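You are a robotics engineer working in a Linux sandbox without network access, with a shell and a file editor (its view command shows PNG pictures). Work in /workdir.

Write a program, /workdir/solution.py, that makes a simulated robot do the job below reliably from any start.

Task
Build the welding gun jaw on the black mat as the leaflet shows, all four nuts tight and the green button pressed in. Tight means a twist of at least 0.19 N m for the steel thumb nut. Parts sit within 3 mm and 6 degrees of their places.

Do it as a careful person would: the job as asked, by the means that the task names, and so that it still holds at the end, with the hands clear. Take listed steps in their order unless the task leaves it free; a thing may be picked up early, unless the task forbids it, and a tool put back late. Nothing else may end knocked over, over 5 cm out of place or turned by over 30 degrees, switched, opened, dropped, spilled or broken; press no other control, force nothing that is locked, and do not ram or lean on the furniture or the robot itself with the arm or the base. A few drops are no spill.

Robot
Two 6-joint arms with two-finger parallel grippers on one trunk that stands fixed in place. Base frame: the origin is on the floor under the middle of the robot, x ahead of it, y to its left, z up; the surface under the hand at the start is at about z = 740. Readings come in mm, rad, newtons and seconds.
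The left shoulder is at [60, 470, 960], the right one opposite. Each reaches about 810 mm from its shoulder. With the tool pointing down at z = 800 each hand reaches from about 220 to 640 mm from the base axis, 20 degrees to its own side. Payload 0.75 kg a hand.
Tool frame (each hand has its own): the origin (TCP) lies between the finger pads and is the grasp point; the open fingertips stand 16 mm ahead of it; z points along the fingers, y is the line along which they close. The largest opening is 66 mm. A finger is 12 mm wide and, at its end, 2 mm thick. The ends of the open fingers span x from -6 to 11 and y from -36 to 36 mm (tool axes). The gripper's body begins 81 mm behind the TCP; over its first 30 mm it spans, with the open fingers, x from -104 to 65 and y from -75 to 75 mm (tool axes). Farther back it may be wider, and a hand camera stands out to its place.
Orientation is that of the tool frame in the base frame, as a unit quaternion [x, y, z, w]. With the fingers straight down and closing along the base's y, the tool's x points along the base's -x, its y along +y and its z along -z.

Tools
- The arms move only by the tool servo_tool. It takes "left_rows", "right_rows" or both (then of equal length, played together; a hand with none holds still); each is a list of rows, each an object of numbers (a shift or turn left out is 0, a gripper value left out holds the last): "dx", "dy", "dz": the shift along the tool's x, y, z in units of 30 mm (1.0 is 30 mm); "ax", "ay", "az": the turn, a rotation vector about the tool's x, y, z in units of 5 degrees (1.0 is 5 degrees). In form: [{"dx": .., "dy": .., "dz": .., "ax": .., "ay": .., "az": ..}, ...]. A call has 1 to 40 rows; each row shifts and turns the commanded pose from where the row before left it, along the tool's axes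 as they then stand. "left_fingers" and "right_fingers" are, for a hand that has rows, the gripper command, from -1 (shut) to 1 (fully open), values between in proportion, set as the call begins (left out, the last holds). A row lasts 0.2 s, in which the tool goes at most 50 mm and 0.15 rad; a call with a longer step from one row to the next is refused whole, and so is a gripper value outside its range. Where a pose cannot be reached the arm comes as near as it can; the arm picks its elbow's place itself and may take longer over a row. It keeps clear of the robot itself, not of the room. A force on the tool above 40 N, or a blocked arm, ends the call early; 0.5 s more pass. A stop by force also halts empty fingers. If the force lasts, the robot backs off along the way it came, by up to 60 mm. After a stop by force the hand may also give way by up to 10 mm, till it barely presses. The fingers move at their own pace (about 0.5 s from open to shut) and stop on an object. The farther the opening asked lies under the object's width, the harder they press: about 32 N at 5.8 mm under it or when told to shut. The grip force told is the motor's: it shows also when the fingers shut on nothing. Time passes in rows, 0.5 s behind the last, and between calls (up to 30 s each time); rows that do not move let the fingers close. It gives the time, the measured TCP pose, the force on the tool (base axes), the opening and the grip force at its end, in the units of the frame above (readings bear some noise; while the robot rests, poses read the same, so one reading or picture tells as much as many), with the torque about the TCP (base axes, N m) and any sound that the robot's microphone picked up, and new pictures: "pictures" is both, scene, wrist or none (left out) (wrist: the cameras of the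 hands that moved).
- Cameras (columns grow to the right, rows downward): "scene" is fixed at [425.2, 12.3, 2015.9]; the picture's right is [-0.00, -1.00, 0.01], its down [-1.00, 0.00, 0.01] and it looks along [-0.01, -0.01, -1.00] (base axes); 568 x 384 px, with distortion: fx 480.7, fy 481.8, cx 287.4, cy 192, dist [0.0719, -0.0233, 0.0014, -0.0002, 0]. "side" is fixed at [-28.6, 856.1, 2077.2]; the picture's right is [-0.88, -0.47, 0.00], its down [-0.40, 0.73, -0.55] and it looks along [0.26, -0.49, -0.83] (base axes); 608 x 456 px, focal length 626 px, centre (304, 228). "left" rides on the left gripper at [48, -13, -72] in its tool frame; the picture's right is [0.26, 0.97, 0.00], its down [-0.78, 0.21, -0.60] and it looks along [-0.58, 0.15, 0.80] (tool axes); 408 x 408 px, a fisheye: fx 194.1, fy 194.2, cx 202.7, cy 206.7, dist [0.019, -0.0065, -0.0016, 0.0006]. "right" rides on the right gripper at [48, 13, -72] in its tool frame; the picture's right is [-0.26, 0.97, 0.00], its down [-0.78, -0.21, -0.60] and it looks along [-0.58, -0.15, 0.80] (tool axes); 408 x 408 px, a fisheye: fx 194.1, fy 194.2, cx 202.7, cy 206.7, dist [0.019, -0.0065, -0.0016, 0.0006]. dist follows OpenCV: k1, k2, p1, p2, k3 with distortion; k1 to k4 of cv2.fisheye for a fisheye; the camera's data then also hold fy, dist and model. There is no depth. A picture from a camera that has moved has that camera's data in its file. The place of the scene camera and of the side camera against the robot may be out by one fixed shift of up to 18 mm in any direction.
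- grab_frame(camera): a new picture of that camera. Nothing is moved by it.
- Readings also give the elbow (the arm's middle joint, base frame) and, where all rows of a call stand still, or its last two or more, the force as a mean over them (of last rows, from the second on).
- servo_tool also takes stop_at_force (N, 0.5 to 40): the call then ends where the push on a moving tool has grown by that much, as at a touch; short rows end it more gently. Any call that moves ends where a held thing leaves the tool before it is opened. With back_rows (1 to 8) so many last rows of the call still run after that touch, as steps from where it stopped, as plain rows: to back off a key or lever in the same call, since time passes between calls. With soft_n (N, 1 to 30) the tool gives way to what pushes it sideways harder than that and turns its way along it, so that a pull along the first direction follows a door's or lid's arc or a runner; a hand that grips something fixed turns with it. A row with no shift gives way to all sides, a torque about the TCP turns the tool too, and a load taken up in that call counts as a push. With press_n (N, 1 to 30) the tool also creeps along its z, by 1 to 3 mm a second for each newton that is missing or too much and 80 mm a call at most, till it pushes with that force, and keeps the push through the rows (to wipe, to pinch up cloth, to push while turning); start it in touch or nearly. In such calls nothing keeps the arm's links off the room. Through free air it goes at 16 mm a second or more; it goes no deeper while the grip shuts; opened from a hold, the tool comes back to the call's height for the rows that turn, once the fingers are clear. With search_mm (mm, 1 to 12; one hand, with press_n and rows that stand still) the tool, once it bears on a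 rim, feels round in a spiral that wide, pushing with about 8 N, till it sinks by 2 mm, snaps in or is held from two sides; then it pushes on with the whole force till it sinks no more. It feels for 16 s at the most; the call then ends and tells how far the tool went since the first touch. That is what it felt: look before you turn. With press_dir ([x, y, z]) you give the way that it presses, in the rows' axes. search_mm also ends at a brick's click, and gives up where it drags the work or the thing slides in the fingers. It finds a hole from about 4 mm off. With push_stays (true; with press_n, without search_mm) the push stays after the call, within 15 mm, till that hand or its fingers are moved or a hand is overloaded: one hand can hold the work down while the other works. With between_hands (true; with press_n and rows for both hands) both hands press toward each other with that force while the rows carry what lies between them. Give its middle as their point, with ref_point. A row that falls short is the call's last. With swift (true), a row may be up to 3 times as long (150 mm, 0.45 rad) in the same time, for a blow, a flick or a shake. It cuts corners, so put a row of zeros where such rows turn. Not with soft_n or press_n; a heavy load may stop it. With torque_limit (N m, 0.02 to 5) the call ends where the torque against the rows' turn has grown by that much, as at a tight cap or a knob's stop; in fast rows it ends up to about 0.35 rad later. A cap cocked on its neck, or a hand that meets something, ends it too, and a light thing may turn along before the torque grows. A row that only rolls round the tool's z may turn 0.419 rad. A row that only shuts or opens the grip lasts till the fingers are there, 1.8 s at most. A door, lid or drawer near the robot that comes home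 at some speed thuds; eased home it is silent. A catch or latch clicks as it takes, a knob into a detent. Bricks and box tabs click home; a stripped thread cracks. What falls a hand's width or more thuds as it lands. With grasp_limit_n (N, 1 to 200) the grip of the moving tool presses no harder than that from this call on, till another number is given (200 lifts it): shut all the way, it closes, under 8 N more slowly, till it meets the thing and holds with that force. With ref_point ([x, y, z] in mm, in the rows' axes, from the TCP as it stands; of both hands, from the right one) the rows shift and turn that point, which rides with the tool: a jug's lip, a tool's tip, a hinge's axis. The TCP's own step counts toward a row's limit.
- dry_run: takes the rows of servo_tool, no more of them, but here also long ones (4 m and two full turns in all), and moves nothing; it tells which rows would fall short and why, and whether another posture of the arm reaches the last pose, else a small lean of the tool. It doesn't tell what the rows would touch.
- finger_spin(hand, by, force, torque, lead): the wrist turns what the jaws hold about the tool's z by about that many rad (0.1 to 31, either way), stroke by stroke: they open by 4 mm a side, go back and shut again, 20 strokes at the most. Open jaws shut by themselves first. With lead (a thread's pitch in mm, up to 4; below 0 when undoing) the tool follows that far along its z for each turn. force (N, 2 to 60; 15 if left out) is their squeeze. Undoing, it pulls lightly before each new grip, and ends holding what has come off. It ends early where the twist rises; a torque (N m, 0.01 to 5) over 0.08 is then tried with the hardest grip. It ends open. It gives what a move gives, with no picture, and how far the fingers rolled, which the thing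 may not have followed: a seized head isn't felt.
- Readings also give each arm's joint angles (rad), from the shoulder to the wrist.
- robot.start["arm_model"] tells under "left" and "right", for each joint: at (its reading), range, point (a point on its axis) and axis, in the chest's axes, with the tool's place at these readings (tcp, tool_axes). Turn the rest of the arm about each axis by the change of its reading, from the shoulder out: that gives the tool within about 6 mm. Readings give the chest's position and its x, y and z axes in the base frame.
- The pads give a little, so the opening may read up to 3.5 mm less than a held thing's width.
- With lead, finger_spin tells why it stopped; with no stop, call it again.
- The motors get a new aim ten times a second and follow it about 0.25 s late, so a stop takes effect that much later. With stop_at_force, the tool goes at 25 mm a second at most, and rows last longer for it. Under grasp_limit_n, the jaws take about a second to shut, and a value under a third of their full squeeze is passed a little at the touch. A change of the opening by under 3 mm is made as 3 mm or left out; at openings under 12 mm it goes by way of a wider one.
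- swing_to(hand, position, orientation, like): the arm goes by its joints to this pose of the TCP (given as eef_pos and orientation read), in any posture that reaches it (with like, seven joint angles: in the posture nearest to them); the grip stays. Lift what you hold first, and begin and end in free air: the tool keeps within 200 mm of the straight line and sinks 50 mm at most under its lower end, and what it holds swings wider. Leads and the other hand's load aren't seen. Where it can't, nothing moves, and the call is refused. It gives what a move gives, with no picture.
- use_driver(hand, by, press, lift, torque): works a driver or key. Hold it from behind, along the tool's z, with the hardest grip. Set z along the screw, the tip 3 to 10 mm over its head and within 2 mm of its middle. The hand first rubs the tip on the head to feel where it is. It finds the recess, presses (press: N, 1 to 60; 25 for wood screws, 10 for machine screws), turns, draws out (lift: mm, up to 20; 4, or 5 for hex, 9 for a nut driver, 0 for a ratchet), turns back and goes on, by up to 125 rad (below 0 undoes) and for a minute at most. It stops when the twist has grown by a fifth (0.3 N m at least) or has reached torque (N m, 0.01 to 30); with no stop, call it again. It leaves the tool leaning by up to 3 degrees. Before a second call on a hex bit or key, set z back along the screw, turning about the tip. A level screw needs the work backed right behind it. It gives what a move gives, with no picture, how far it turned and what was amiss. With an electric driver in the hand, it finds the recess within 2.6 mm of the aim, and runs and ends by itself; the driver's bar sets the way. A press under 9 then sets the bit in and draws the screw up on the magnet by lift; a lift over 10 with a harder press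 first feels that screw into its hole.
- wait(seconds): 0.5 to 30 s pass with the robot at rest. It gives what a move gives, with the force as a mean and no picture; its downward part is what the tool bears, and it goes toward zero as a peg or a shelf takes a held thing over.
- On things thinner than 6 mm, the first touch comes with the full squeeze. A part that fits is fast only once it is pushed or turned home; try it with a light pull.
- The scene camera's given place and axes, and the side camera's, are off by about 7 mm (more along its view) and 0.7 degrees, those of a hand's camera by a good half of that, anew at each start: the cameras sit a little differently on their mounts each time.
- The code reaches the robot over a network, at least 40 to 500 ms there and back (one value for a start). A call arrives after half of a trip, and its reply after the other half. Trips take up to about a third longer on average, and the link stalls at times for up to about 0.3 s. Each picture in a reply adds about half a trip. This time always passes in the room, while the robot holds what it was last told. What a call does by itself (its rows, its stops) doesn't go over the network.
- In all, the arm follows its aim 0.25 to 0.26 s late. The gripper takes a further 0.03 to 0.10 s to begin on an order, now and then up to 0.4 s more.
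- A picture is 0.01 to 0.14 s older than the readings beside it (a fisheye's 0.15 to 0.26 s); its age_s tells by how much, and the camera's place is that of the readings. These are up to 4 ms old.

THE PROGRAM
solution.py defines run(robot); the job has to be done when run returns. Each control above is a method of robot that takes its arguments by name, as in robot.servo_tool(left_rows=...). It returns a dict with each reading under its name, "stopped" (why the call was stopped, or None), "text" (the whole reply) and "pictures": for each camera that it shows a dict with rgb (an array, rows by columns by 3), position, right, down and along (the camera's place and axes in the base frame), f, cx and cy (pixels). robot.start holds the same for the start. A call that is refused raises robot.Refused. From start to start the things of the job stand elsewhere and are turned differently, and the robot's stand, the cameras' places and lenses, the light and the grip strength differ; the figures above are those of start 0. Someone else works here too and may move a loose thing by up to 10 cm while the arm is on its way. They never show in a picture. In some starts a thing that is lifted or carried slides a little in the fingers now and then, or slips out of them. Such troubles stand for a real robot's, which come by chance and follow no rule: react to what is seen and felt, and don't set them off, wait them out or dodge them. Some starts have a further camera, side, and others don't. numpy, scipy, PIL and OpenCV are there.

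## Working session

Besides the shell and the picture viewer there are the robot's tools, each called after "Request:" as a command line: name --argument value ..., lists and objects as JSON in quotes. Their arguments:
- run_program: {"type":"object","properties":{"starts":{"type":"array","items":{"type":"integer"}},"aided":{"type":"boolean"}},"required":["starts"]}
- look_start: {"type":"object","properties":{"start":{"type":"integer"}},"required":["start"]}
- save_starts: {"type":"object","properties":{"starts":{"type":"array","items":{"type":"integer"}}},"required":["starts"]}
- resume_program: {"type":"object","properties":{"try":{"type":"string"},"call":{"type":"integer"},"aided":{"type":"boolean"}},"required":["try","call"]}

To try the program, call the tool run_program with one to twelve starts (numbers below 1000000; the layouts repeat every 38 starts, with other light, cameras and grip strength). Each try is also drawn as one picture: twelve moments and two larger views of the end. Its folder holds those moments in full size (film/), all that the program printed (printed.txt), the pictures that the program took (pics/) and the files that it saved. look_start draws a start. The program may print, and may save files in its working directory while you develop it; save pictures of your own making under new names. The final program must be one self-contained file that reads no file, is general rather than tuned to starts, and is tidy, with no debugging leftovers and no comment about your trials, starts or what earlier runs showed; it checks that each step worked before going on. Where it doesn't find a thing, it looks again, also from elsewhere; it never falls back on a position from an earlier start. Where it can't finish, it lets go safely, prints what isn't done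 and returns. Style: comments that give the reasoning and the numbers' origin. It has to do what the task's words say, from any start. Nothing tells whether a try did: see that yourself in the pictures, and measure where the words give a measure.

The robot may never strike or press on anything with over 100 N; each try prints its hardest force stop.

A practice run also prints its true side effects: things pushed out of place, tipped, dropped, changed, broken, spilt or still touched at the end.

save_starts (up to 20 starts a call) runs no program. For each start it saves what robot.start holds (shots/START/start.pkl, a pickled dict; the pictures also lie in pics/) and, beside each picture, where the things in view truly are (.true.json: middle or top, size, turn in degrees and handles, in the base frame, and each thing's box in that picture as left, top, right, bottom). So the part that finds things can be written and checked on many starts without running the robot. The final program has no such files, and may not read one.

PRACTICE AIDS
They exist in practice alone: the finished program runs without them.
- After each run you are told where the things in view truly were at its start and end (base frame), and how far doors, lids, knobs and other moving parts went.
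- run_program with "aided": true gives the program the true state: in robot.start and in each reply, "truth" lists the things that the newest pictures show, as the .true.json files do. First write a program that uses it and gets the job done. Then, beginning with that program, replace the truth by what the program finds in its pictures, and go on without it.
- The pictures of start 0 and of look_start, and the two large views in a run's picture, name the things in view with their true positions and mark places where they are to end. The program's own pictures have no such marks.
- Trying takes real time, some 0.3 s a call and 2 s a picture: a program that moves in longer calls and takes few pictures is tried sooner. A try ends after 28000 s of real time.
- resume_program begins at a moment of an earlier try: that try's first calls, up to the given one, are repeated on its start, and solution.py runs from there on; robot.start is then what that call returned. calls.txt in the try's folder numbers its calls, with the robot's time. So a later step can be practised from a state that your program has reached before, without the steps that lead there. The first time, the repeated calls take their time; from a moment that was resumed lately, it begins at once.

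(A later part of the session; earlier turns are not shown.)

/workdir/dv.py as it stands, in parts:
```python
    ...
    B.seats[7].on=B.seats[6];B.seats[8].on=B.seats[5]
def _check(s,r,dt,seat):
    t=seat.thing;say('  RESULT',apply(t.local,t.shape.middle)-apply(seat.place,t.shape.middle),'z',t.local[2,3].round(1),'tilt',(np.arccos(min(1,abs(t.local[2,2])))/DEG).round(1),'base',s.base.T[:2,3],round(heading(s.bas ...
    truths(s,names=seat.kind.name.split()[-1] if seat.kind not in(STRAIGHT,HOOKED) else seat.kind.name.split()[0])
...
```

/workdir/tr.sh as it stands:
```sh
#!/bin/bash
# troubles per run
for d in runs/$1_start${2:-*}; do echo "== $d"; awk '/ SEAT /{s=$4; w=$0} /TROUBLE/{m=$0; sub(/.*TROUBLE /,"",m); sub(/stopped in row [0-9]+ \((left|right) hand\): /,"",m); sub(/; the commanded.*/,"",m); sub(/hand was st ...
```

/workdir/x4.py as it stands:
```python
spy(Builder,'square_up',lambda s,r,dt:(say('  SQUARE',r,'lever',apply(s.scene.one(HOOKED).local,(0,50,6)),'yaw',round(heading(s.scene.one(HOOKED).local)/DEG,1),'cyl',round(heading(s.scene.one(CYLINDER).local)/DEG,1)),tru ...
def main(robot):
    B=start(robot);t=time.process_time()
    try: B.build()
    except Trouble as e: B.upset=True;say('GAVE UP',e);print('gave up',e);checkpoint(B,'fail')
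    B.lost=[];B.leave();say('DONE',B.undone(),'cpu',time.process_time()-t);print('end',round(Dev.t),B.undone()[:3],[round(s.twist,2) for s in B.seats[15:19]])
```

Request:
run_program --starts '[1,3,4,9,10,13,19,21,25,28,32,37]' --aided true

```text
start 1: the program ran to its end; ended at 171 s after 44 calls; force stops 0; side effects: none; picture: runs/045_start1/film.png
truly, at the start (base frame, mm): brown insulating strip middle [294.0, -340.0, 755.0], turned -86.0 degrees; white insulating sleeve middle [248.0, 92.0, 755.0], turned -121.0 degrees; white thrust washer middle [530.0, 337.0, 769.0], turned -90.0 degrees; brown insulating washer middle [530.0, 187.0, 768.0], turned -90.0 degrees; brown insulating strip middle [352.0, -336.0, 755.0], turned -86.0 degrees; white insulating sleeve middle [362.0, 170.0, 773.0], turned 4.0 degrees; white thrust washer middle [530.0, 262.0, 769.0], turned -90.0 degrees; brown insulating washer middle [475.0, 187.0, 768.0], turned -90.0 degrees; straight copper arm middle [293.0, -88.0, 749.0], turned -85.0 degrees; brass pivot bush middle [602.0, 365.0, 755.0], turned 129.0 degrees; hooked copper arm middle [280.0, 257.0, 749.0], turned -90.0 degrees; small air cylinder middle [416.0, -351.0, 754.0], turned -103.0 degrees; steel link pin middle [584.0, -32.0, 751.0], turned 41.0 degrees; black spacer middle [222.0, 237.0, 749.0], turned 93.0 degrees; blue handle plate middle [604.0, -393.0, 760.0], turned -52.0 degrees; green trigger button middle [614.0, 205.0, 749.0], turned 109.0 degrees
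truly, at the end (base frame, mm): brown insulating strip middle [294.0, -340.0, 755.0], turned -86.0 degrees; white insulating sleeve middle [248.0, 92.0, 755.0], turned -121.0 degrees; white thrust washer middle [530.0, 337.0, 769.0], turned -90.0 degrees; brown insulating washer middle [530.0, 187.0, 768.0], turned -90.0 degrees; brown insulating strip middle [352.0, -336.0, 755.0], turned -86.0 degrees; white insulating sleeve middle [362.0, 170.0, 773.0], turned 4.0 degrees; white thrust washer middle [530.0, 262.0, 769.0], turned -90.0 degrees; brown insulating washer middle [475.0, 187.0, 768.0], turned -90.0 degrees; straight copper arm middle [293.0, -88.0, 749.0], turned -85.0 degrees; brass pivot bush middle [455.0, -50.0, 766.0], turned 114.0 degrees; hooked copper arm middle [280.0, 257.0, 749.0], turned -90.0 degrees; small air cylinder middle [416.0, -351.0, 754.0], turned -103.0 degrees; steel link pin middle [584.0, -32.0, 751.0], turned 41.0 degrees; black spacer middle [222.0, 237.0, 749.0], turned 93.0 degrees; blue handle plate middle [604.0, -393.0, 760.0], turned -52.0 degrees; green trigger button middle [614.0, 205.0, 749.0], turned 109.0 degrees
y", line 3164, in g
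    if after: after(self,r,time.process_time()-t,*a,**k)
              ~~~~~^^^^^^^^^^^^^^^^^^^^^^^^^^^^^^^^^^^^^
TypeError: _check() takes 4 positional arguments but 5 were given

start 3: the program ran to its end; ended at 182 s after 49 calls; force stops 0; side effects: none; picture: runs/045_start3/film.png
truly, at the start (base frame, mm): brown insulating strip middle [302.0, -309.0, 755.0], turned -90.0 degrees; white insulating sleeve middle [595.0, 163.0, 755.0], turned -15.0 degrees; white thrust washer middle [531.0, 423.0, 769.0], turned -89.0 degrees; brown insulating washer middle [534.0, 273.0, 768.0], turned -89.0 degrees; brown insulating strip middle [360.0, -309.0, 755.0], turned -90.0 degrees; white insulating sleeve middle [589.0, 129.0, 755.0], turned -30.0 degrees; white thrust washer middle [532.0, 348.0, 769.0], turned -89.0 degrees; brown insulating washer middle [479.0, 272.0, 768.0], turned -89.0 degrees; straight copper arm middle [265.0, 18.0, 749.0], turned -87.0 degrees; brass pivot bush middle [626.0, 379.0, 755.0], turned -23.0 degrees; hooked copper arm middle [274.0, 341.0, 749.0], turned -92.0 degrees; small air cylinder middle [417.0, -260.0, 754.0], turned -91.0 degrees; steel link pin middle [419.0, 371.0, 757.0], turned -89.0 degrees; black spacer middle [420.0, 537.0, 749.0], turned -102.0 degrees; blue handle plate middle [558.0, -304.0, 760.0], turned -54.0 degrees; green trigger button middle [515.0, 510.0, 749.0], turned 59.0 degrees
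truly, at the end (base frame, mm): brown insulating strip middle [302.0, -309.0, 755.0], turned -90.0 degrees; white insulating sleeve middle [595.0, 163.0, 755.0], turned -15.0 degrees; white thrust washer middle [531.0, 423.0, 769.0], turned -89.0 degrees; brown insulating washer middle [534.0, 273.0, 768.0], turned -89.0 degrees; brown insulating strip middle [360.0, -309.0, 755.0], turned -90.0 degrees; white insulating sleeve middle [589.0, 129.0, 755.0], turned -30.0 degrees; white thrust washer middle [532.0, 348.0, 769.0], turned -89.0 degrees; brown insulating washer middle [479.0, 272.0, 768.0], turned -89.0 degrees; straight copper arm middle [265.0, 18.0, 749.0], turned -87.0 degrees; brass pivot bush middle [452.0, 51.0, 766.0], turned -58.0 degrees; hooked copper arm middle [274.0, 341.0, 749.0], turned -92.0 degrees; small air cylinder middle [417.0, -260.0, 754.0], turned -91.0 degrees; steel link pin middle [419.0, 371.0, 757.0], turned -89.0 degrees; black spacer middle [420.0, 537.0, 749.0], turned -102.0 degrees; blue handle plate middle [558.0, -304.0, 760.0], turned -54.0 degrees; green trigger button middle [515.0, 510.0, 749.0], turned 59.0 degrees
y", line 3164, in g
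    if after: after(self,r,time.process_time()-t,*a,**k)
              ~~~~~^^^^^^^^^^^^^^^^^^^^^^^^^^^^^^^^^^^^^
TypeError: _check() takes 4 positional arguments but 5 were given

start 4: the program ran to its end; ended at 225 s after 60 calls; force stops 0; side effects: none; picture: runs/045_start4/film.png
truly, at the start (base frame, mm): brown insulating strip middle [385.0, -355.0, 755.0], turned -102.0 degrees; white insulating sleeve middle [429.0, 173.0, 755.0], turned -57.0 degrees; white thrust washer middle [630.0, 337.0, 769.0], turned -90.0 degrees; brown insulating washer middle [630.0, 187.0, 768.0], turned -90.0 degrees; brown insulating strip middle [442.0, -368.0, 755.0], turned -102.0 degrees; white insulating sleeve middle [641.0, 417.0, 755.0], turned 100.0 degrees; white thrust washer middle [630.0, 262.0, 769.0], turned -90.0 degrees; brown insulating washer middle [575.0, 187.0, 768.0], turned -90.0 degrees; straight copper arm middle [373.0, -66.0, 749.0], turned -102.0 degrees; brass pivot bush middle [488.0, 180.0, 773.0], turned -20.0 degrees; hooked copper arm middle [380.0, 257.0, 749.0], turned -90.0 degrees; small air cylinder middle [525.0, -400.0, 754.0], turned -87.0 degrees; steel link pin middle [461.0, 441.0, 751.0], turned 115.0 degrees; black spacer middle [702.0, 241.0, 749.0], turned 159.0 degrees; blue handle plate middle [662.0, -441.0, 760.0], turned -122.0 degrees; green trigger button middle [700.0, 325.0, 749.0], turned -87.0 degrees
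truly, at the end (base frame, mm): brown insulating strip middle [385.0, -355.0, 755.0], turned -102.0 degrees; white insulating sleeve middle [429.0, 173.0, 755.0], turned -57.0 degrees; white thrust washer middle [630.0, 337.0, 769.0], turned -90.0 degrees; brown insulating washer middle [630.0, 187.0, 768.0], turned -90.0 degrees; brown insulating strip middle [442.0, -368.0, 755.0], turned -102.0 degrees; white insulating sleeve middle [641.0, 417.0, 755.0], turned 100.0 degrees; white thrust washer middle [630.0, 262.0, 769.0], turned -90.0 degrees; brown insulating washer middle [575.0, 187.0, 768.0], turned -90.0 degrees; straight copper arm middle [373.0, -66.0, 749.0], turned -102.0 degrees; brass pivot bush middle [555.0, -49.0, 766.0], turned -33.0 degrees; hooked copper arm middle [380.0, 257.0, 749.0], turned -90.0 degrees; small air cylinder middle [525.0, -400.0, 754.0], turned -87.0 degrees; steel link pin middle [461.0, 441.0, 751.0], turned 115.0 degrees; black spacer middle [702.0, 241.0, 749.0], turned 159.0 degrees; blue handle plate middle [662.0, -441.0, 760.0], turned -122.0 degrees; green trigger button middle [700.0, 325.0, 749.0], turned -87.0 degrees
y", line 3164, in g
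    if after: after(self,r,time.process_time()-t,*a,**k)
              ~~~~~^^^^^^^^^^^^^^^^^^^^^^^^^^^^^^^^^^^^^
TypeError: _check() takes 4 positional arguments but 5 were given

start 9: the program ran to its end; ended at 227 s after 59 calls; force stops 0; side effects: none; picture: runs/045_start9/film.png
truly, at the start (base frame, mm): brown insulating strip middle [351.0, -326.0, 755.0], turned -91.0 degrees; white insulating sleeve middle [712.0, 254.0, 755.0], turned 72.0 degrees; white thrust washer middle [630.0, 337.0, 769.0], turned -90.0 degrees; brown insulating washer middle [630.0, 187.0, 768.0], turned -90.0 degrees; brown insulating strip middle [409.0, -327.0, 755.0], turned -91.0 degrees; white insulating sleeve middle [433.0, 203.0, 755.0], turned 156.0 degrees; white thrust washer middle [630.0, 262.0, 769.0], turned -90.0 degrees; brown insulating washer middle [575.0, 187.0, 768.0], turned -90.0 degrees; straight copper arm middle [406.0, -99.0, 749.0], turned -79.0 degrees; brass pivot bush middle [660.0, 418.0, 755.0], turned 16.0 degrees; hooked copper arm middle [372.0, 266.0, 749.0], turned -87.0 degrees; small air cylinder middle [466.0, -363.0, 754.0], turned -87.0 degrees; steel link pin middle [461.0, 408.0, 751.0], turned -67.0 degrees; black spacer middle [611.0, 397.0, 749.0], turned -130.0 degrees; blue handle plate middle [639.0, -414.0, 760.0], turned 157.0 degrees; green trigger button middle [566.0, 415.0, 749.0], turned -150.0 degrees
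truly, at the end (base frame, mm): brown insulating strip middle [351.0, -326.0, 755.0], turned -91.0 degrees; white insulating sleeve middle [712.0, 254.0, 755.0], turned 72.0 degrees; white thrust washer middle [630.0, 337.0, 769.0], turned -90.0 degrees; brown insulating washer middle [630.0, 187.0, 768.0], turned -90.0 degrees; brown insulating strip middle [409.0, -327.0, 755.0], turned -91.0 degrees; white insulating sleeve middle [433.0, 203.0, 755.0], turned 156.0 degrees; white thrust washer middle [630.0, 262.0, 769.0], turned -90.0 degrees; brown insulating washer middle [575.0, 187.0, 768.0], turned -90.0 degrees; straight copper arm middle [406.0, -99.0, 749.0], turned -79.0 degrees; brass pivot bush middle [555.0, -50.0, 766.0], turned -29.0 degrees; hooked copper arm middle [372.0, 266.0, 749.0], turned -87.0 degrees; small air cylinder middle [466.0, -363.0, 754.0], turned -87.0 degrees; steel link pin middle [461.0, 408.0, 751.0], turned -67.0 degrees; black spacer middle [611.0, 397.0, 749.0], turned -130.0 degrees; blue handle plate middle [639.0, -414.0, 760.0], turned 157.0 degrees; green trigger button middle [566.0, 415.0, 749.0], turned -150.0 degrees
y", line 3164, in g
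    if after: after(self,r,time.process_time()-t,*a,**k)
              ~~~~~^^^^^^^^^^^^^^^^^^^^^^^^^^^^^^^^^^^^^
TypeError: _check() takes 4 positional arguments but 5 were given

start 10: the program ran to its end; ended at 172 s after 43 calls; force stops 0; side effects: none; picture: runs/045_start10/film.png
truly, at the start (base frame, mm): brown insulating strip middle [239.0, -368.0, 755.0], turned -89.0 degrees; white insulating sleeve middle [245.0, 130.0, 755.0], turned -31.0 degrees; white thrust washer middle [530.0, 337.0, 769.0], turned -90.0 degrees; brown insulating washer middle [530.0, 187.0, 768.0], turned -90.0 degrees; brown insulating strip middle [297.0, -367.0, 755.0], turned -89.0 degrees; white insulating sleeve middle [299.0, 302.0, 761.0], turned -109.0 degrees; white thrust washer middle [530.0, 262.0, 769.0], turned -90.0 degrees; brown insulating washer middle [475.0, 187.0, 768.0], turned -90.0 degrees; straight copper arm middle [317.0, -96.0, 749.0], turned -95.0 degrees; brass pivot bush middle [507.0, 140.0, 755.0], turned -38.0 degrees; hooked copper arm middle [280.0, 257.0, 749.0], turned -90.0 degrees; small air cylinder middle [373.0, -398.0, 754.0], turned -83.0 degrees; steel link pin middle [284.0, 420.0, 751.0], turned 101.0 degrees; black spacer middle [594.0, 166.0, 749.0], turned 43.0 degrees; blue handle plate middle [549.0, -383.0, 760.0], turned 83.0 degrees; green trigger button middle [589.0, 318.0, 749.0], turned 168.0 degrees
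truly, at the end (base frame, mm): brown insulating strip middle [239.0, -368.0, 755.0], turned -89.0 degrees; white insulating sleeve middle [245.0, 130.0, 755.0], turned -31.0 degrees; white thrust washer middle [530.0, 337.0, 769.0], turned -90.0 degrees; brown insulating washer middle [530.0, 187.0, 768.0], turned -90.0 degrees; brown insulating strip middle [297.0, -367.0, 755.0], turned -89.0 degrees; white insulating sleeve middle [299.0, 302.0, 761.0], turned -109.0 degrees; white thrust washer middle [530.0, 262.0, 769.0], turned -90.0 degrees; brown insulating washer middle [475.0, 187.0, 768.0], turned -90.0 degrees; straight copper arm middle [317.0, -96.0, 749.0], turned -95.0 degrees; brass pivot bush middle [454.0, -49.0, 766.0], turned -5.0 degrees; hooked copper arm middle [280.0, 257.0, 749.0], turned -90.0 degrees; small air cylinder middle [373.0, -398.0, 754.0], turned -83.0 degrees; steel link pin middle [284.0, 420.0, 751.0], turned 101.0 degrees; black spacer middle [594.0, 166.0, 749.0], turned 43.0 degrees; blue handle plate middle [549.0, -383.0, 760.0], turned 83.0 degrees; green trigger button middle [589.0, 318.0, 749.0], turned 168.0 degrees
y", line 3164, in g
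    if after: after(self,r,time.process_time()-t,*a,**k)
              ~~~~~^^^^^^^^^^^^^^^^^^^^^^^^^^^^^^^^^^^^^
TypeError: _check() takes 4 positional arguments but 5 were given

start 13: the program ran to its end; ended at 198 s after 51 calls; force stops 0; side effects: none; picture: runs/045_start13/film.png
truly, at the start (base frame, mm): brown insulating strip middle [305.0, -235.0, 755.0], turned -104.0 degrees; white insulating sleeve middle [563.0, 269.0, 758.0], turned 174.0 degrees; white thrust washer middle [580.0, 487.0, 769.0], turned -90.0 degrees; brown insulating washer middle [580.0, 337.0, 768.0], turned -90.0 degrees; brown insulating strip middle [362.0, -249.0, 755.0], turned -104.0 degrees; white insulating sleeve middle [490.0, 284.0, 748.0], turned -178.0 degrees; white thrust washer middle [580.0, 412.0, 769.0], turned -90.0 degrees; brown insulating washer middle [525.0, 337.0, 768.0], turned -90.0 degrees; straight copper arm middle [346.0, 79.0, 749.0], turned -91.0 degrees; brass pivot bush middle [622.0, 110.0, 755.0], turned -115.0 degrees; hooked copper arm middle [330.0, 407.0, 749.0], turned -90.0 degrees; small air cylinder middle [441.0, -224.0, 754.0], turned -96.0 degrees; steel link pin middle [340.0, 259.0, 751.0], turned -38.0 degrees; black spacer middle [642.0, 337.0, 749.0], turned -29.0 degrees; blue handle plate middle [593.0, -254.0, 760.0], turned -41.0 degrees; green trigger button middle [260.0, 167.0, 749.0], turned 71.0 degrees
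truly, at the end (base frame, mm): brown insulating strip middle [305.0, -235.0, 755.0], turned -104.0 degrees; white insulating sleeve middle [563.0, 269.0, 758.0], turned 174.0 degrees; white thrust washer middle [580.0, 487.0, 769.0], turned -90.0 degrees; brown insulating washer middle [580.0, 337.0, 768.0], turned -90.0 degrees; brown insulating strip middle [362.0, -249.0, 755.0], turned -104.0 degrees; white insulating sleeve middle [490.0, 284.0, 748.0], turned -178.0 degrees; white thrust washer middle [580.0, 412.0, 769.0], turned -90.0 degrees; brown insulating washer middle [525.0, 337.0, 768.0], turned -90.0 degrees; straight copper arm middle [346.0, 79.0, 749.0], turned -91.0 degrees; brass pivot bush middle [508.0, 98.0, 766.0], turned -87.0 degrees; hooked copper arm middle [330.0, 407.0, 749.0], turned -90.0 degrees; small air cylinder middle [441.0, -224.0, 754.0], turned -96.0 degrees; steel link pin middle [340.0, 259.0, 751.0], turned -38.0 degrees; black spacer middle [642.0, 337.0, 749.0], turned -29.0 degrees; blue handle plate middle [593.0, -254.0, 760.0], turned -41.0 degrees; green trigger button middle [260.0, 167.0, 749.0], turned 71.0 degrees
y", line 3164, in g
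    if after: after(self,r,time.process_time()-t,*a,**k)
              ~~~~~^^^^^^^^^^^^^^^^^^^^^^^^^^^^^^^^^^^^^
TypeError: _check() takes 4 positional arguments but 5 were given

start 19: the program ran to its end; ended at 181 s after 47 calls; force stops 0; side effects: none; picture: runs/045_start19/film.png
truly, at the start (base frame, mm): brown insulating strip middle [352.0, -234.0, 755.0], turned -82.0 degrees; white insulating sleeve middle [507.0, 280.0, 746.0], turned 69.0 degrees; white thrust washer middle [630.0, 487.0, 769.0], turned -90.0 degrees; brown insulating washer middle [630.0, 337.0, 768.0], turned -90.0 degrees; brown insulating strip middle [410.0, -226.0, 755.0], turned -82.0 degrees; white insulating sleeve middle [317.0, 424.0, 755.0], turned 128.0 degrees; white thrust washer middle [630.0, 412.0, 769.0], turned -90.0 degrees; brown insulating washer middle [575.0, 337.0, 768.0], turned -90.0 degrees; straight copper arm middle [428.0, 59.0, 749.0], turned -86.0 degrees; brass pivot bush middle [384.0, 265.0, 749.0], turned -149.0 degrees; hooked copper arm middle [363.0, 392.0, 749.0], turned -90.0 degrees; small air cylinder middle [488.0, -206.0, 754.0], turned 91.0 degrees; steel link pin middle [631.0, 284.0, 751.0], turned -7.0 degrees; black spacer middle [438.0, 188.0, 749.0], turned 89.0 degrees; blue handle plate middle [688.0, -269.0, 760.0], turned -28.0 degrees; green trigger button middle [332.0, 115.0, 749.0], turned 117.0 degrees
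truly, at the end (base frame, mm): brown insulating strip middle [352.0, -234.0, 755.0], turned -82.0 degrees; white insulating sleeve middle [507.0, 280.0, 746.0], turned 69.0 degrees; white thrust washer middle [630.0, 487.0, 769.0], turned -90.0 degrees; brown insulating washer middle [630.0, 337.0, 768.0], turned -90.0 degrees; brown insulating strip middle [410.0, -226.0, 755.0], turned -82.0 degrees; white insulating sleeve middle [317.0, 424.0, 755.0], turned 128.0 degrees; white thrust washer middle [630.0, 412.0, 769.0], turned -90.0 degrees; brown insulating washer middle [575.0, 337.0, 768.0], turned -90.0 degrees; straight copper arm middle [428.0, 59.0, 749.0], turned -86.0 degrees; brass pivot bush middle [553.0, 101.0, 766.0], turned 27.0 degrees; hooked copper arm middle [363.0, 392.0, 749.0], turned -90.0 degrees; small air cylinder middle [488.0, -206.0, 754.0], turned 91.0 degrees; steel link pin middle [631.0, 284.0, 751.0], turned -7.0 degrees; black spacer middle [438.0, 188.0, 749.0], turned 89.0 degrees; blue handle plate middle [688.0, -269.0, 760.0], turned -28.0 degrees; green trigger button middle [332.0, 115.0, 749.0], turned 117.0 degrees
y", line 3164, in g
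    if after: after(self,r,time.process_time()-t,*a,**k)
              ~~~~~^^^^^^^^^^^^^^^^^^^^^^^^^^^^^^^^^^^^^
TypeError: _check() takes 4 positional arguments but 5 were given

start 21: the program ran to its end; ended at 193 s after 48 calls; force stops 0; side effects: none; picture: runs/045_start21/film.png
truly, at the start (base frame, mm): brown insulating strip middle [299.0, -341.0, 755.0], turned -86.0 degrees; white insulating sleeve middle [344.0, 474.0, 755.0], turned -16.0 degrees; white thrust washer middle [580.0, 387.0, 769.0], turned -90.0 degrees; brown insulating washer middle [580.0, 237.0, 768.0], turned -90.0 degrees; brown insulating strip middle [357.0, -336.0, 755.0], turned -86.0 degrees; white insulating sleeve middle [406.0, 189.0, 746.0], turned 59.0 degrees; white thrust washer middle [580.0, 312.0, 769.0], turned -90.0 degrees; brown insulating washer middle [525.0, 237.0, 768.0], turned -90.0 degrees; straight copper arm middle [382.0, -54.0, 749.0], turned -85.0 degrees; brass pivot bush middle [520.0, 452.0, 755.0], turned -61.0 degrees; hooked copper arm middle [311.0, 353.0, 749.0], turned -91.0 degrees; small air cylinder middle [434.0, -335.0, 754.0], turned -104.0 degrees; steel link pin middle [636.0, 94.0, 751.0], turned -7.0 degrees; black spacer middle [464.0, 243.0, 767.0], turned -76.0 degrees; blue handle plate middle [589.0, -365.0, 760.0], turned -48.0 degrees; green trigger button middle [631.0, 382.0, 749.0], turned 100.0 degrees
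truly, at the end (base frame, mm): brown insulating strip middle [299.0, -341.0, 755.0], turned -86.0 degrees; white insulating sleeve middle [344.0, 474.0, 755.0], turned -16.0 degrees; white thrust washer middle [580.0, 387.0, 769.0], turned -90.0 degrees; brown insulating washer middle [580.0, 237.0, 768.0], turned -90.0 degrees; brown insulating strip middle [357.0, -336.0, 755.0], turned -86.0 degrees; white insulating sleeve middle [406.0, 189.0, 746.0], turned 59.0 degrees; white thrust washer middle [580.0, 312.0, 769.0], turned -90.0 degrees; brown insulating washer middle [525.0, 237.0, 768.0], turned -90.0 degrees; straight copper arm middle [382.0, -54.0, 749.0], turned -85.0 degrees; brass pivot bush middle [503.0, 1.0, 766.0], turned 58.0 degrees; hooked copper arm middle [311.0, 353.0, 749.0], turned -91.0 degrees; small air cylinder middle [434.0, -335.0, 754.0], turned -104.0 degrees; steel link pin middle [636.0, 94.0, 751.0], turned -7.0 degrees; black spacer middle [464.0, 243.0, 767.0], turned -76.0 degrees; blue handle plate middle [589.0, -365.0, 760.0], turned -48.0 degrees; green trigger button middle [631.0, 382.0, 749.0], turned 100.0 degrees
y", line 3164, in g
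    if after: after(self,r,time.process_time()-t,*a,**k)
              ~~~~~^^^^^^^^^^^^^^^^^^^^^^^^^^^^^^^^^^^^^
TypeError: _check() takes 4 positional arguments but 5 were given

start 25: the program ran to its end; ended at 535 s after 125 calls; force stops 0; side effects: none; picture: runs/045_start25/film.png
truly, at the start (base frame, mm): brown insulating strip middle [255.0, -205.0, 755.0], turned -105.0 degrees; white insulating sleeve middle [484.0, 547.0, 755.0], turned -59.0 degrees; white thrust washer middle [531.0, 432.0, 769.0], turned -90.0 degrees; brown insulating washer middle [531.0, 282.0, 768.0], turned -90.0 degrees; brown insulating strip middle [311.0, -220.0, 755.0], turned -105.0 degrees; white insulating sleeve middle [562.0, 101.0, 755.0], turned -31.0 degrees; white thrust washer middle [531.0, 357.0, 769.0], turned -90.0 degrees; brown insulating washer middle [476.0, 282.0, 768.0], turned -90.0 degrees; straight copper arm middle [293.0, 45.0, 749.0], turned -90.0 degrees; brass pivot bush middle [484.0, 228.0, 751.0], turned 179.0 degrees; hooked copper arm middle [265.0, 377.0, 749.0], turned -89.0 degrees; small air cylinder middle [386.0, -299.0, 754.0], turned -80.0 degrees; steel link pin middle [459.0, 504.0, 751.0], turned 73.0 degrees; black spacer middle [341.0, 176.0, 749.0], turned -54.0 degrees; blue handle plate middle [526.0, -319.0, 760.0], turned 82.0 degrees; green trigger button middle [347.0, 519.0, 749.0], turned 18.0 degrees
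truly, at the end (base frame, mm): brown insulating strip middle [255.0, -205.0, 755.0], turned -105.0 degrees; white insulating sleeve middle [484.0, 547.0, 755.0], turned -59.0 degrees; white thrust washer middle [531.0, 432.0, 769.0], turned -90.0 degrees; brown insulating washer middle [531.0, 282.0, 768.0], turned -90.0 degrees; brown insulating strip middle [311.0, -220.0, 755.0], turned -105.0 degrees; white insulating sleeve middle [562.0, 101.0, 755.0], turned -31.0 degrees; white thrust washer middle [531.0, 357.0, 769.0], turned -90.0 degrees; brown insulating washer middle [476.0, 282.0, 768.0], turned -90.0 degrees; straight copper arm middle [293.0, 45.0, 749.0], turned -90.0 degrees; brass pivot bush middle [455.0, 50.0, 766.0], turned 60.0 degrees; hooked copper arm middle [265.0, 377.0, 749.0], turned -89.0 degrees; small air cylinder middle [386.0, -299.0, 754.0], turned -80.0 degrees; steel link pin middle [459.0, 504.0, 751.0], turned 73.0 degrees; black spacer middle [341.0, 176.0, 749.0], turned -54.0 degrees; blue handle plate middle [526.0, -319.0, 760.0], turned 82.0 degrees; green trigger button middle [347.0, 519.0, 749.0], turned 18.0 degrees
y", line 3164, in g
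    if after: after(self,r,time.process_time()-t,*a,**k)
              ~~~~~^^^^^^^^^^^^^^^^^^^^^^^^^^^^^^^^^^^^^
TypeError: _check() takes 4 positional arguments but 5 were given

start 28: the program ran to its end; ended at 191 s after 50 calls; force stops 0; side effects: none; picture: runs/045_start28/film.png
truly, at the start (base frame, mm): brown insulating strip middle [281.0, -325.0, 755.0], turned -70.0 degrees; white insulating sleeve middle [599.0, 435.0, 755.0], turned -60.0 degrees; white thrust washer middle [530.0, 387.0, 769.0], turned -90.0 degrees; brown insulating washer middle [530.0, 237.0, 768.0], turned -90.0 degrees; brown insulating strip middle [335.0, -305.0, 755.0], turned -70.0 degrees; white insulating sleeve middle [333.0, 192.0, 746.0], turned 46.0 degrees; white thrust washer middle [530.0, 312.0, 769.0], turned -90.0 degrees; brown insulating washer middle [475.0, 237.0, 768.0], turned -90.0 degrees; straight copper arm middle [243.0, -60.0, 749.0], turned 79.0 degrees; brass pivot bush middle [428.0, 474.0, 755.0], turned -135.0 degrees; hooked copper arm middle [274.0, 262.0, 749.0], turned -88.0 degrees; small air cylinder middle [430.0, -302.0, 754.0], turned -88.0 degrees; steel link pin middle [246.0, 437.0, 751.0], turned -56.0 degrees; black spacer middle [436.0, 261.0, 767.0], turned 174.0 degrees; blue handle plate middle [569.0, -343.0, 760.0], turned -56.0 degrees; green trigger button middle [621.0, 385.0, 749.0], turned 144.0 degrees
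truly, at the end (base frame, mm): brown insulating strip middle [281.0, -325.0, 755.0], turned -70.0 degrees; white insulating sleeve middle [599.0, 435.0, 755.0], turned -60.0 degrees; white thrust washer middle [530.0, 387.0, 769.0], turned -90.0 degrees; brown insulating washer middle [530.0, 237.0, 768.0], turned -90.0 degrees; brown insulating strip middle [335.0, -305.0, 755.0], turned -70.0 degrees; white insulating sleeve middle [333.0, 192.0, 746.0], turned 46.0 degrees; white thrust washer middle [530.0, 312.0, 769.0], turned -90.0 degrees; brown insulating washer middle [475.0, 237.0, 768.0], turned -90.0 degrees; straight copper arm middle [243.0, -60.0, 749.0], turned 79.0 degrees; brass pivot bush middle [454.0, 1.0, 766.0], turned -98.0 degrees; hooked copper arm middle [274.0, 262.0, 749.0], turned -88.0 degrees; small air cylinder middle [430.0, -302.0, 754.0], turned -88.0 degrees; steel link pin middle [246.0, 437.0, 751.0], turned -56.0 degrees; black spacer middle [436.0, 261.0, 767.0], turned 174.0 degrees; blue handle plate middle [569.0, -343.0, 760.0], turned -56.0 degrees; green trigger button middle [621.0, 385.0, 749.0], turned 144.0 degrees
y", line 3164, in g
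    if after: after(self,r,time.process_time()-t,*a,**k)
              ~~~~~^^^^^^^^^^^^^^^^^^^^^^^^^^^^^^^^^^^^^
TypeError: _check() takes 4 positional arguments but 5 were given

start 32: the program ran to its end; ended at 222 s after 60 calls; force stops 0; side effects: none; picture: runs/045_start32/film.png
truly, at the start (base frame, mm): brown insulating strip middle [330.0, -285.0, 755.0], turned -88.0 degrees; white insulating sleeve middle [479.0, 369.0, 773.0], turned 164.0 degrees; white thrust washer middle [580.0, 387.0, 769.0], turned -90.0 degrees; brown insulating washer middle [580.0, 237.0, 768.0], turned -90.0 degrees; brown insulating strip middle [388.0, -283.0, 755.0], turned -88.0 degrees; white insulating sleeve middle [533.0, 316.0, 773.0], turned 30.0 degrees; white thrust washer middle [580.0, 312.0, 769.0], turned -90.0 degrees; brown insulating washer middle [525.0, 237.0, 768.0], turned -90.0 degrees; straight copper arm middle [334.0, 15.0, 749.0], turned -84.0 degrees; brass pivot bush middle [499.0, 184.0, 750.0], turned 154.0 degrees; hooked copper arm middle [314.0, 304.0, 749.0], turned -88.0 degrees; small air cylinder middle [452.0, -300.0, 754.0], turned 105.0 degrees; steel link pin middle [450.0, 472.0, 751.0], turned 142.0 degrees; black spacer middle [309.0, 244.0, 749.0], turned 68.0 degrees; blue handle plate middle [603.0, -347.0, 760.0], turned -16.0 degrees; green trigger button middle [545.0, 444.0, 749.0], turned -69.0 degrees
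truly, at the end (base frame, mm): brown insulating strip middle [330.0, -285.0, 755.0], turned -88.0 degrees; white insulating sleeve middle [479.0, 369.0, 773.0], turned 164.0 degrees; white thrust washer middle [580.0, 387.0, 769.0], turned -90.0 degrees; brown insulating washer middle [580.0, 237.0, 768.0], turned -90.0 degrees; brown insulating strip middle [388.0, -283.0, 755.0], turned -88.0 degrees; white insulating sleeve middle [533.0, 316.0, 773.0], turned 30.0 degrees; white thrust washer middle [580.0, 312.0, 769.0], turned -90.0 degrees; brown insulating washer middle [525.0, 237.0, 768.0], turned -90.0 degrees; straight copper arm middle [334.0, 15.0, 749.0], turned -84.0 degrees; brass pivot bush middle [503.0, 0.0, 766.0], turned 121.0 degrees; hooked copper arm middle [314.0, 304.0, 749.0], turned -88.0 degrees; small air cylinder middle [452.0, -300.0, 754.0], turned 105.0 degrees; steel link pin middle [450.0, 472.0, 751.0], turned 142.0 degrees; black spacer middle [309.0, 244.0, 749.0], turned 68.0 degrees; blue handle plate middle [603.0, -347.0, 760.0], turned -16.0 degrees; green trigger button middle [545.0, 444.0, 749.0], turned -69.0 degrees
y", line 3164, in g
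    if after: after(self,r,time.process_time()-t,*a,**k)
              ~~~~~^^^^^^^^^^^^^^^^^^^^^^^^^^^^^^^^^^^^^
TypeError: _check() takes 4 positional arguments but 5 were given

start 37: the program ran to its end; ended at 175 s after 48 calls; force stops 0; side effects: none; picture: runs/045_start37/film.png
truly, at the start (base frame, mm): brown insulating strip middle [258.0, -247.0, 755.0], turned -69.0 degrees; white insulating sleeve middle [471.0, 269.0, 758.0], turned 132.0 degrees; white thrust washer middle [530.0, 487.0, 769.0], turned -90.0 degrees; brown insulating washer middle [530.0, 337.0, 768.0], turned -90.0 degrees; brown insulating strip middle [312.0, -226.0, 755.0], turned -69.0 degrees; white insulating sleeve middle [344.0, 194.0, 755.0], turned -149.0 degrees; white thrust washer middle [530.0, 412.0, 769.0], turned -90.0 degrees; brown insulating washer middle [475.0, 337.0, 768.0], turned -90.0 degrees; straight copper arm middle [257.0, 106.0, 749.0], turned -92.0 degrees; brass pivot bush middle [298.0, 384.0, 755.0], turned 129.0 degrees; hooked copper arm middle [280.0, 407.0, 749.0], turned -90.0 degrees; small air cylinder middle [569.0, -88.0, 754.0], turned -115.0 degrees; steel link pin middle [283.0, 546.0, 751.0], turned -143.0 degrees; black spacer middle [370.0, 552.0, 749.0], turned -134.0 degrees; blue handle plate middle [495.0, -287.0, 760.0], turned -152.0 degrees; green trigger button middle [594.0, 396.0, 749.0], turned -111.0 degrees
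truly, at the end (base frame, mm): brown insulating strip middle [258.0, -247.0, 755.0], turned -69.0 degrees; white insulating sleeve middle [471.0, 269.0, 758.0], turned 132.0 degrees; white thrust washer middle [530.0, 487.0, 769.0], turned -90.0 degrees; brown insulating washer middle [530.0, 337.0, 768.0], turned -90.0 degrees; brown insulating strip middle [312.0, -226.0, 755.0], turned -69.0 degrees; white insulating sleeve middle [344.0, 194.0, 755.0], turned -149.0 degrees; white thrust washer middle [530.0, 412.0, 769.0], turned -90.0 degrees; brown insulating washer middle [475.0, 337.0, 768.0], turned -90.0 degrees; straight copper arm middle [257.0, 106.0, 749.0], turned -92.0 degrees; brass pivot bush middle [453.0, 101.0, 766.0], turned 68.0 degrees; hooked copper arm middle [280.0, 407.0, 749.0], turned -90.0 degrees; small air cylinder middle [569.0, -88.0, 754.0], turned -115.0 degrees; steel link pin middle [283.0, 546.0, 751.0], turned -143.0 degrees; black spacer middle [370.0, 552.0, 749.0], turned -134.0 degrees; blue handle plate middle [495.0, -287.0, 760.0], turned -152.0 degrees; green trigger button middle [594.0, 396.0, 749.0], turned -111.0 degrees
y", line 3164, in g
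    if after: after(self,r,time.process_time()-t,*a,**k)
              ~~~~~^^^^^^^^^^^^^^^^^^^^^^^^^^^^^^^^^^^^^
TypeError: _check() takes 4 positional arguments but 5 were given
```

```bash
cd /workdir; sed -i 's/def _check(s,r,dt,seat):/def _check(s,r,dt,seat,*a):/' dv.py x4.py; grep -n "def _check" dv.py x4.py; ./tr.sh 045; tail -5 sim_e8.txt | cut -c1-250; grep -v "    o" runs/045_start25/log.txt | cut -c1-260 | head -70
```

```text
dv.py:116:def _check(s,r,dt,seat,*a):
== runs/045_start1

== runs/045_start10

== runs/045_start13

== runs/045_start19

== runs/045_start21

== runs/045_start25

== runs/045_start28

== runs/045_start3

== runs/045_start32

== runs/045_start37

== runs/045_start4

== runs/045_start9

33 [364  86] room:nut slide-45,15,0l 6arm:via 11pin:l38 16nut:via,l37 17nut:l38 16s
34 [489  49] 0bus:via 3was:l45 4str:r38 room:button room:nut slide-16,-21,-12l 6arm:via 7was:l38 9cyl:r38g1.5 15nut:**NONE thumb nut [671, 34, 747] y-125 t0** 17nut:via,arc120 18nut:arc68 19but:via 37s
35 [375 200] 4str:via,l0g5 slide-30,30,0l 8str:via 9cyl:via 12pla:via 15nut:via,via,l38 18nut:l38 28s
36 [390   4] 0bus:via 2sle:via 3was:via slide-15,-15,0r 6arm:via 7was:l38 11pin:via 18nut:via,r38,arc97 22s
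37 [405 220] 4str:via 5arm:clear nut 8str:via 9cyl:via 10spa:l38 12pla:via 17nut:via,l38 18s
[28 93s] [('plate', [458, 113, 774]), ('mat', [457, 50, 741]), ('tray', [455, 362, 753]), ('arm', [292, 49, 749]), ('arm', [264, 382, 749]), ('plate', [532, -314, 759]), ('strip', [260, -202, 755]), ('strip', [317, -216, 755]), ('cylinder', [392, -295, 754]), 
[31 141s]   confirm thumb nut True [225. 480. 766.] [('nut', 75, 0.81, 2), ('nut', 73, 0.88, 1), ('nut', 37, 0.44, 142), ('nut', 35, 0.49, 42)] cpu1.1
[33 150s]   confirm thumb nut False [293. 420. 750.] [('pin', 18, 0.52, 64), ('pin', 16, 0.44, 151), ('pin', 14, 0.47, 74), ('nut', 14, 0.27, 117), ('nut', 14, 0.46, 60), ('pin', 11, 0.36, 86)] cpu1.1
[35 160s]   confirm brown washer True [476. 287. 768.] [('washer', 94, 0.97, 1), ('washer', 81, 0.83, 18), ('washer', 58, 0.75, 41)] cpu1.1
[35 160s]   SEARCH thumb nut None
[39 176s]   confirm thumb nut False [ 488. -316.  748.] [] cpu0.9
[41 183s]   confirm thumb nut False [ 542. -254.  748.] [] cpu0.2
[43 191s]   confirm thumb nut False [ 476. -372.  748.] [] cpu0.2
[45 200s]   confirm thumb nut False [ 284. -174.  756.] [('pin', 10, 0.31, 60), ('nut', 9, 0.36, 37), ('pin', 8, 0.41, 82), ('pin', 7, 0.42, 77), ('nut', 7, 0.29, 57), ('nut', 6, 0.42, 86)] cpu1.5
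[47 210s]   confirm thumb nut False [ 588. -286.  748.] [] cpu0.9
[49 222s]   confirm thumb nut False [ 268. -228.  748.] [('nut', 16, 0.34, 27), ('pin', 14, 0.4, 61), ('nut', 13, 0.43, 102), ('nut', 10, 0.45, 42), ('pin', 9, 0.4, 61), ('sleeve', -1, 0.48, 57)] cpu1.5
[53 238s]   confirm thumb nut False [456. 294. 776.] [] cpu0.7
[57 255s]   confirm thumb nut False [ 330. -164.  756.] [('pin', 3, 0.43, 60)] cpu0.9
[99 448s]   confirm thumb nut True [202. 338. 748.] [('nut', 45, 0.81, 179), ('nut', 32, 0.78, 1)] cpu0.4
[99 448s]   found [array([240., 160., 748.]), array([576., 236., 752.]), array([225., 480., 766.]), array([202., 338., 748.])]
[99 448s] SEAT 0 brass bush wall 618 cpu 101
[101 457s]   confirm brass bush True [485. 233. 750.] [('bush', 119, 0.96, 97), ('bush', 66, 0.56, 64)] cpu1.0
[101 457s]   plan NONE cpu1.0
[101 457s]   plan left g0 cost 3.77 tilt 9 q6 74 open 34 rise 0.0  -> spot [580. 540. 749.] tilt 0 q6 54 open 34 rise 0.0  cpu3.6
[105 471s]   hold w16.7 mid [-2.9   0.01 11.34]
[106 473s]   plan left g4 cost 1.10  -> GOAL [580. 540. 749.] tilt 2 q6 56 open 34 rise 0.0  cpu0.0
[112 491s]   confirm brass bush True [570. 551. 748.] [('bush', 134, 0.96, 91)] cpu0.4
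[112 491s]   plan left g0 cost 2.56 tilt 53 q6 133 open 34 rise 0.8  -> GOAL [457.  55. 751.] tilt 37 q6 94 open 34 rise 0.0  cpu0.4
[112 491s]   plan left g0 cost 2.56 tilt 53 q6 133 open 34 rise 0.8  -> GOAL [457.  55. 751.] tilt 37 q6 94 open 34 rise 0.0  cpu2.9
[115 505s]   hold w16.7 mid [ 0.02  0.   15.84]
[116 507s]   plan left g4 cost 2.13  -> GOAL [457.  55. 751.] tilt 38 q6 93 open 34 rise 0.0  cpu0.0
[119 522s]      gate 57.0 h 57.1 miss [-0.44 -0.36 -0.31 -0.14  0.49]
[120 525s]      gate 57.0 h 49.2 miss [-0.55 -0.22 -0.76 -0.01  0.21]
[121 527s]      gate 57.0 h 31.6 miss [-0.41 -0.39 -0.87  0.1   0.16]
[122 529s]      gate 57.0 h 15.4 miss [-0.29  0.22 -0.8  -0.04  0.03]
[123 531s]      gate 57.0 h 7.9 miss [-0.39  0.22 -0.9   0.06  0.08]
[125 534s] Traceback (most recent call last):
  File "solution.py", line 3199, in run
    try: main(robot)
         ~~~~^^^^^^^
  File "solution.py", line 3260, in main
    try: B.build()
         ~~~~~~~^^
  File "solution.py", line 3077, in build
    self.persist(self.work_at, seat)
    ~~~~~~~~~~~~^^^^^^^^^^^^^^^^^^^^
  File "solution.py", line 2411, in persist
    if step(*arguments):
       ~~~~^^^^^^^^^^^^
  File "solution.py", line 3163, in g
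    t=time.process_time();r=f(self,*a,**k)
                            ~^^^^^^^^^^^^^
  File "solution.py", line 2954, in work_at
    seen = self.check(seat, 6.5 if seat.kind is PIN else 4)
  File "solution.py", line 3164, in g
    if after: after(self,r,time.process_time()-t,*a,**k)
              ~~~~~^^^^^^^^^^^^^^^^^^^^^^^^^^^^^^^^^^^^^
TypeError: _check() takes 4 positional arguments but 5 were given

[125 534s] CHECKPOINT fail
```

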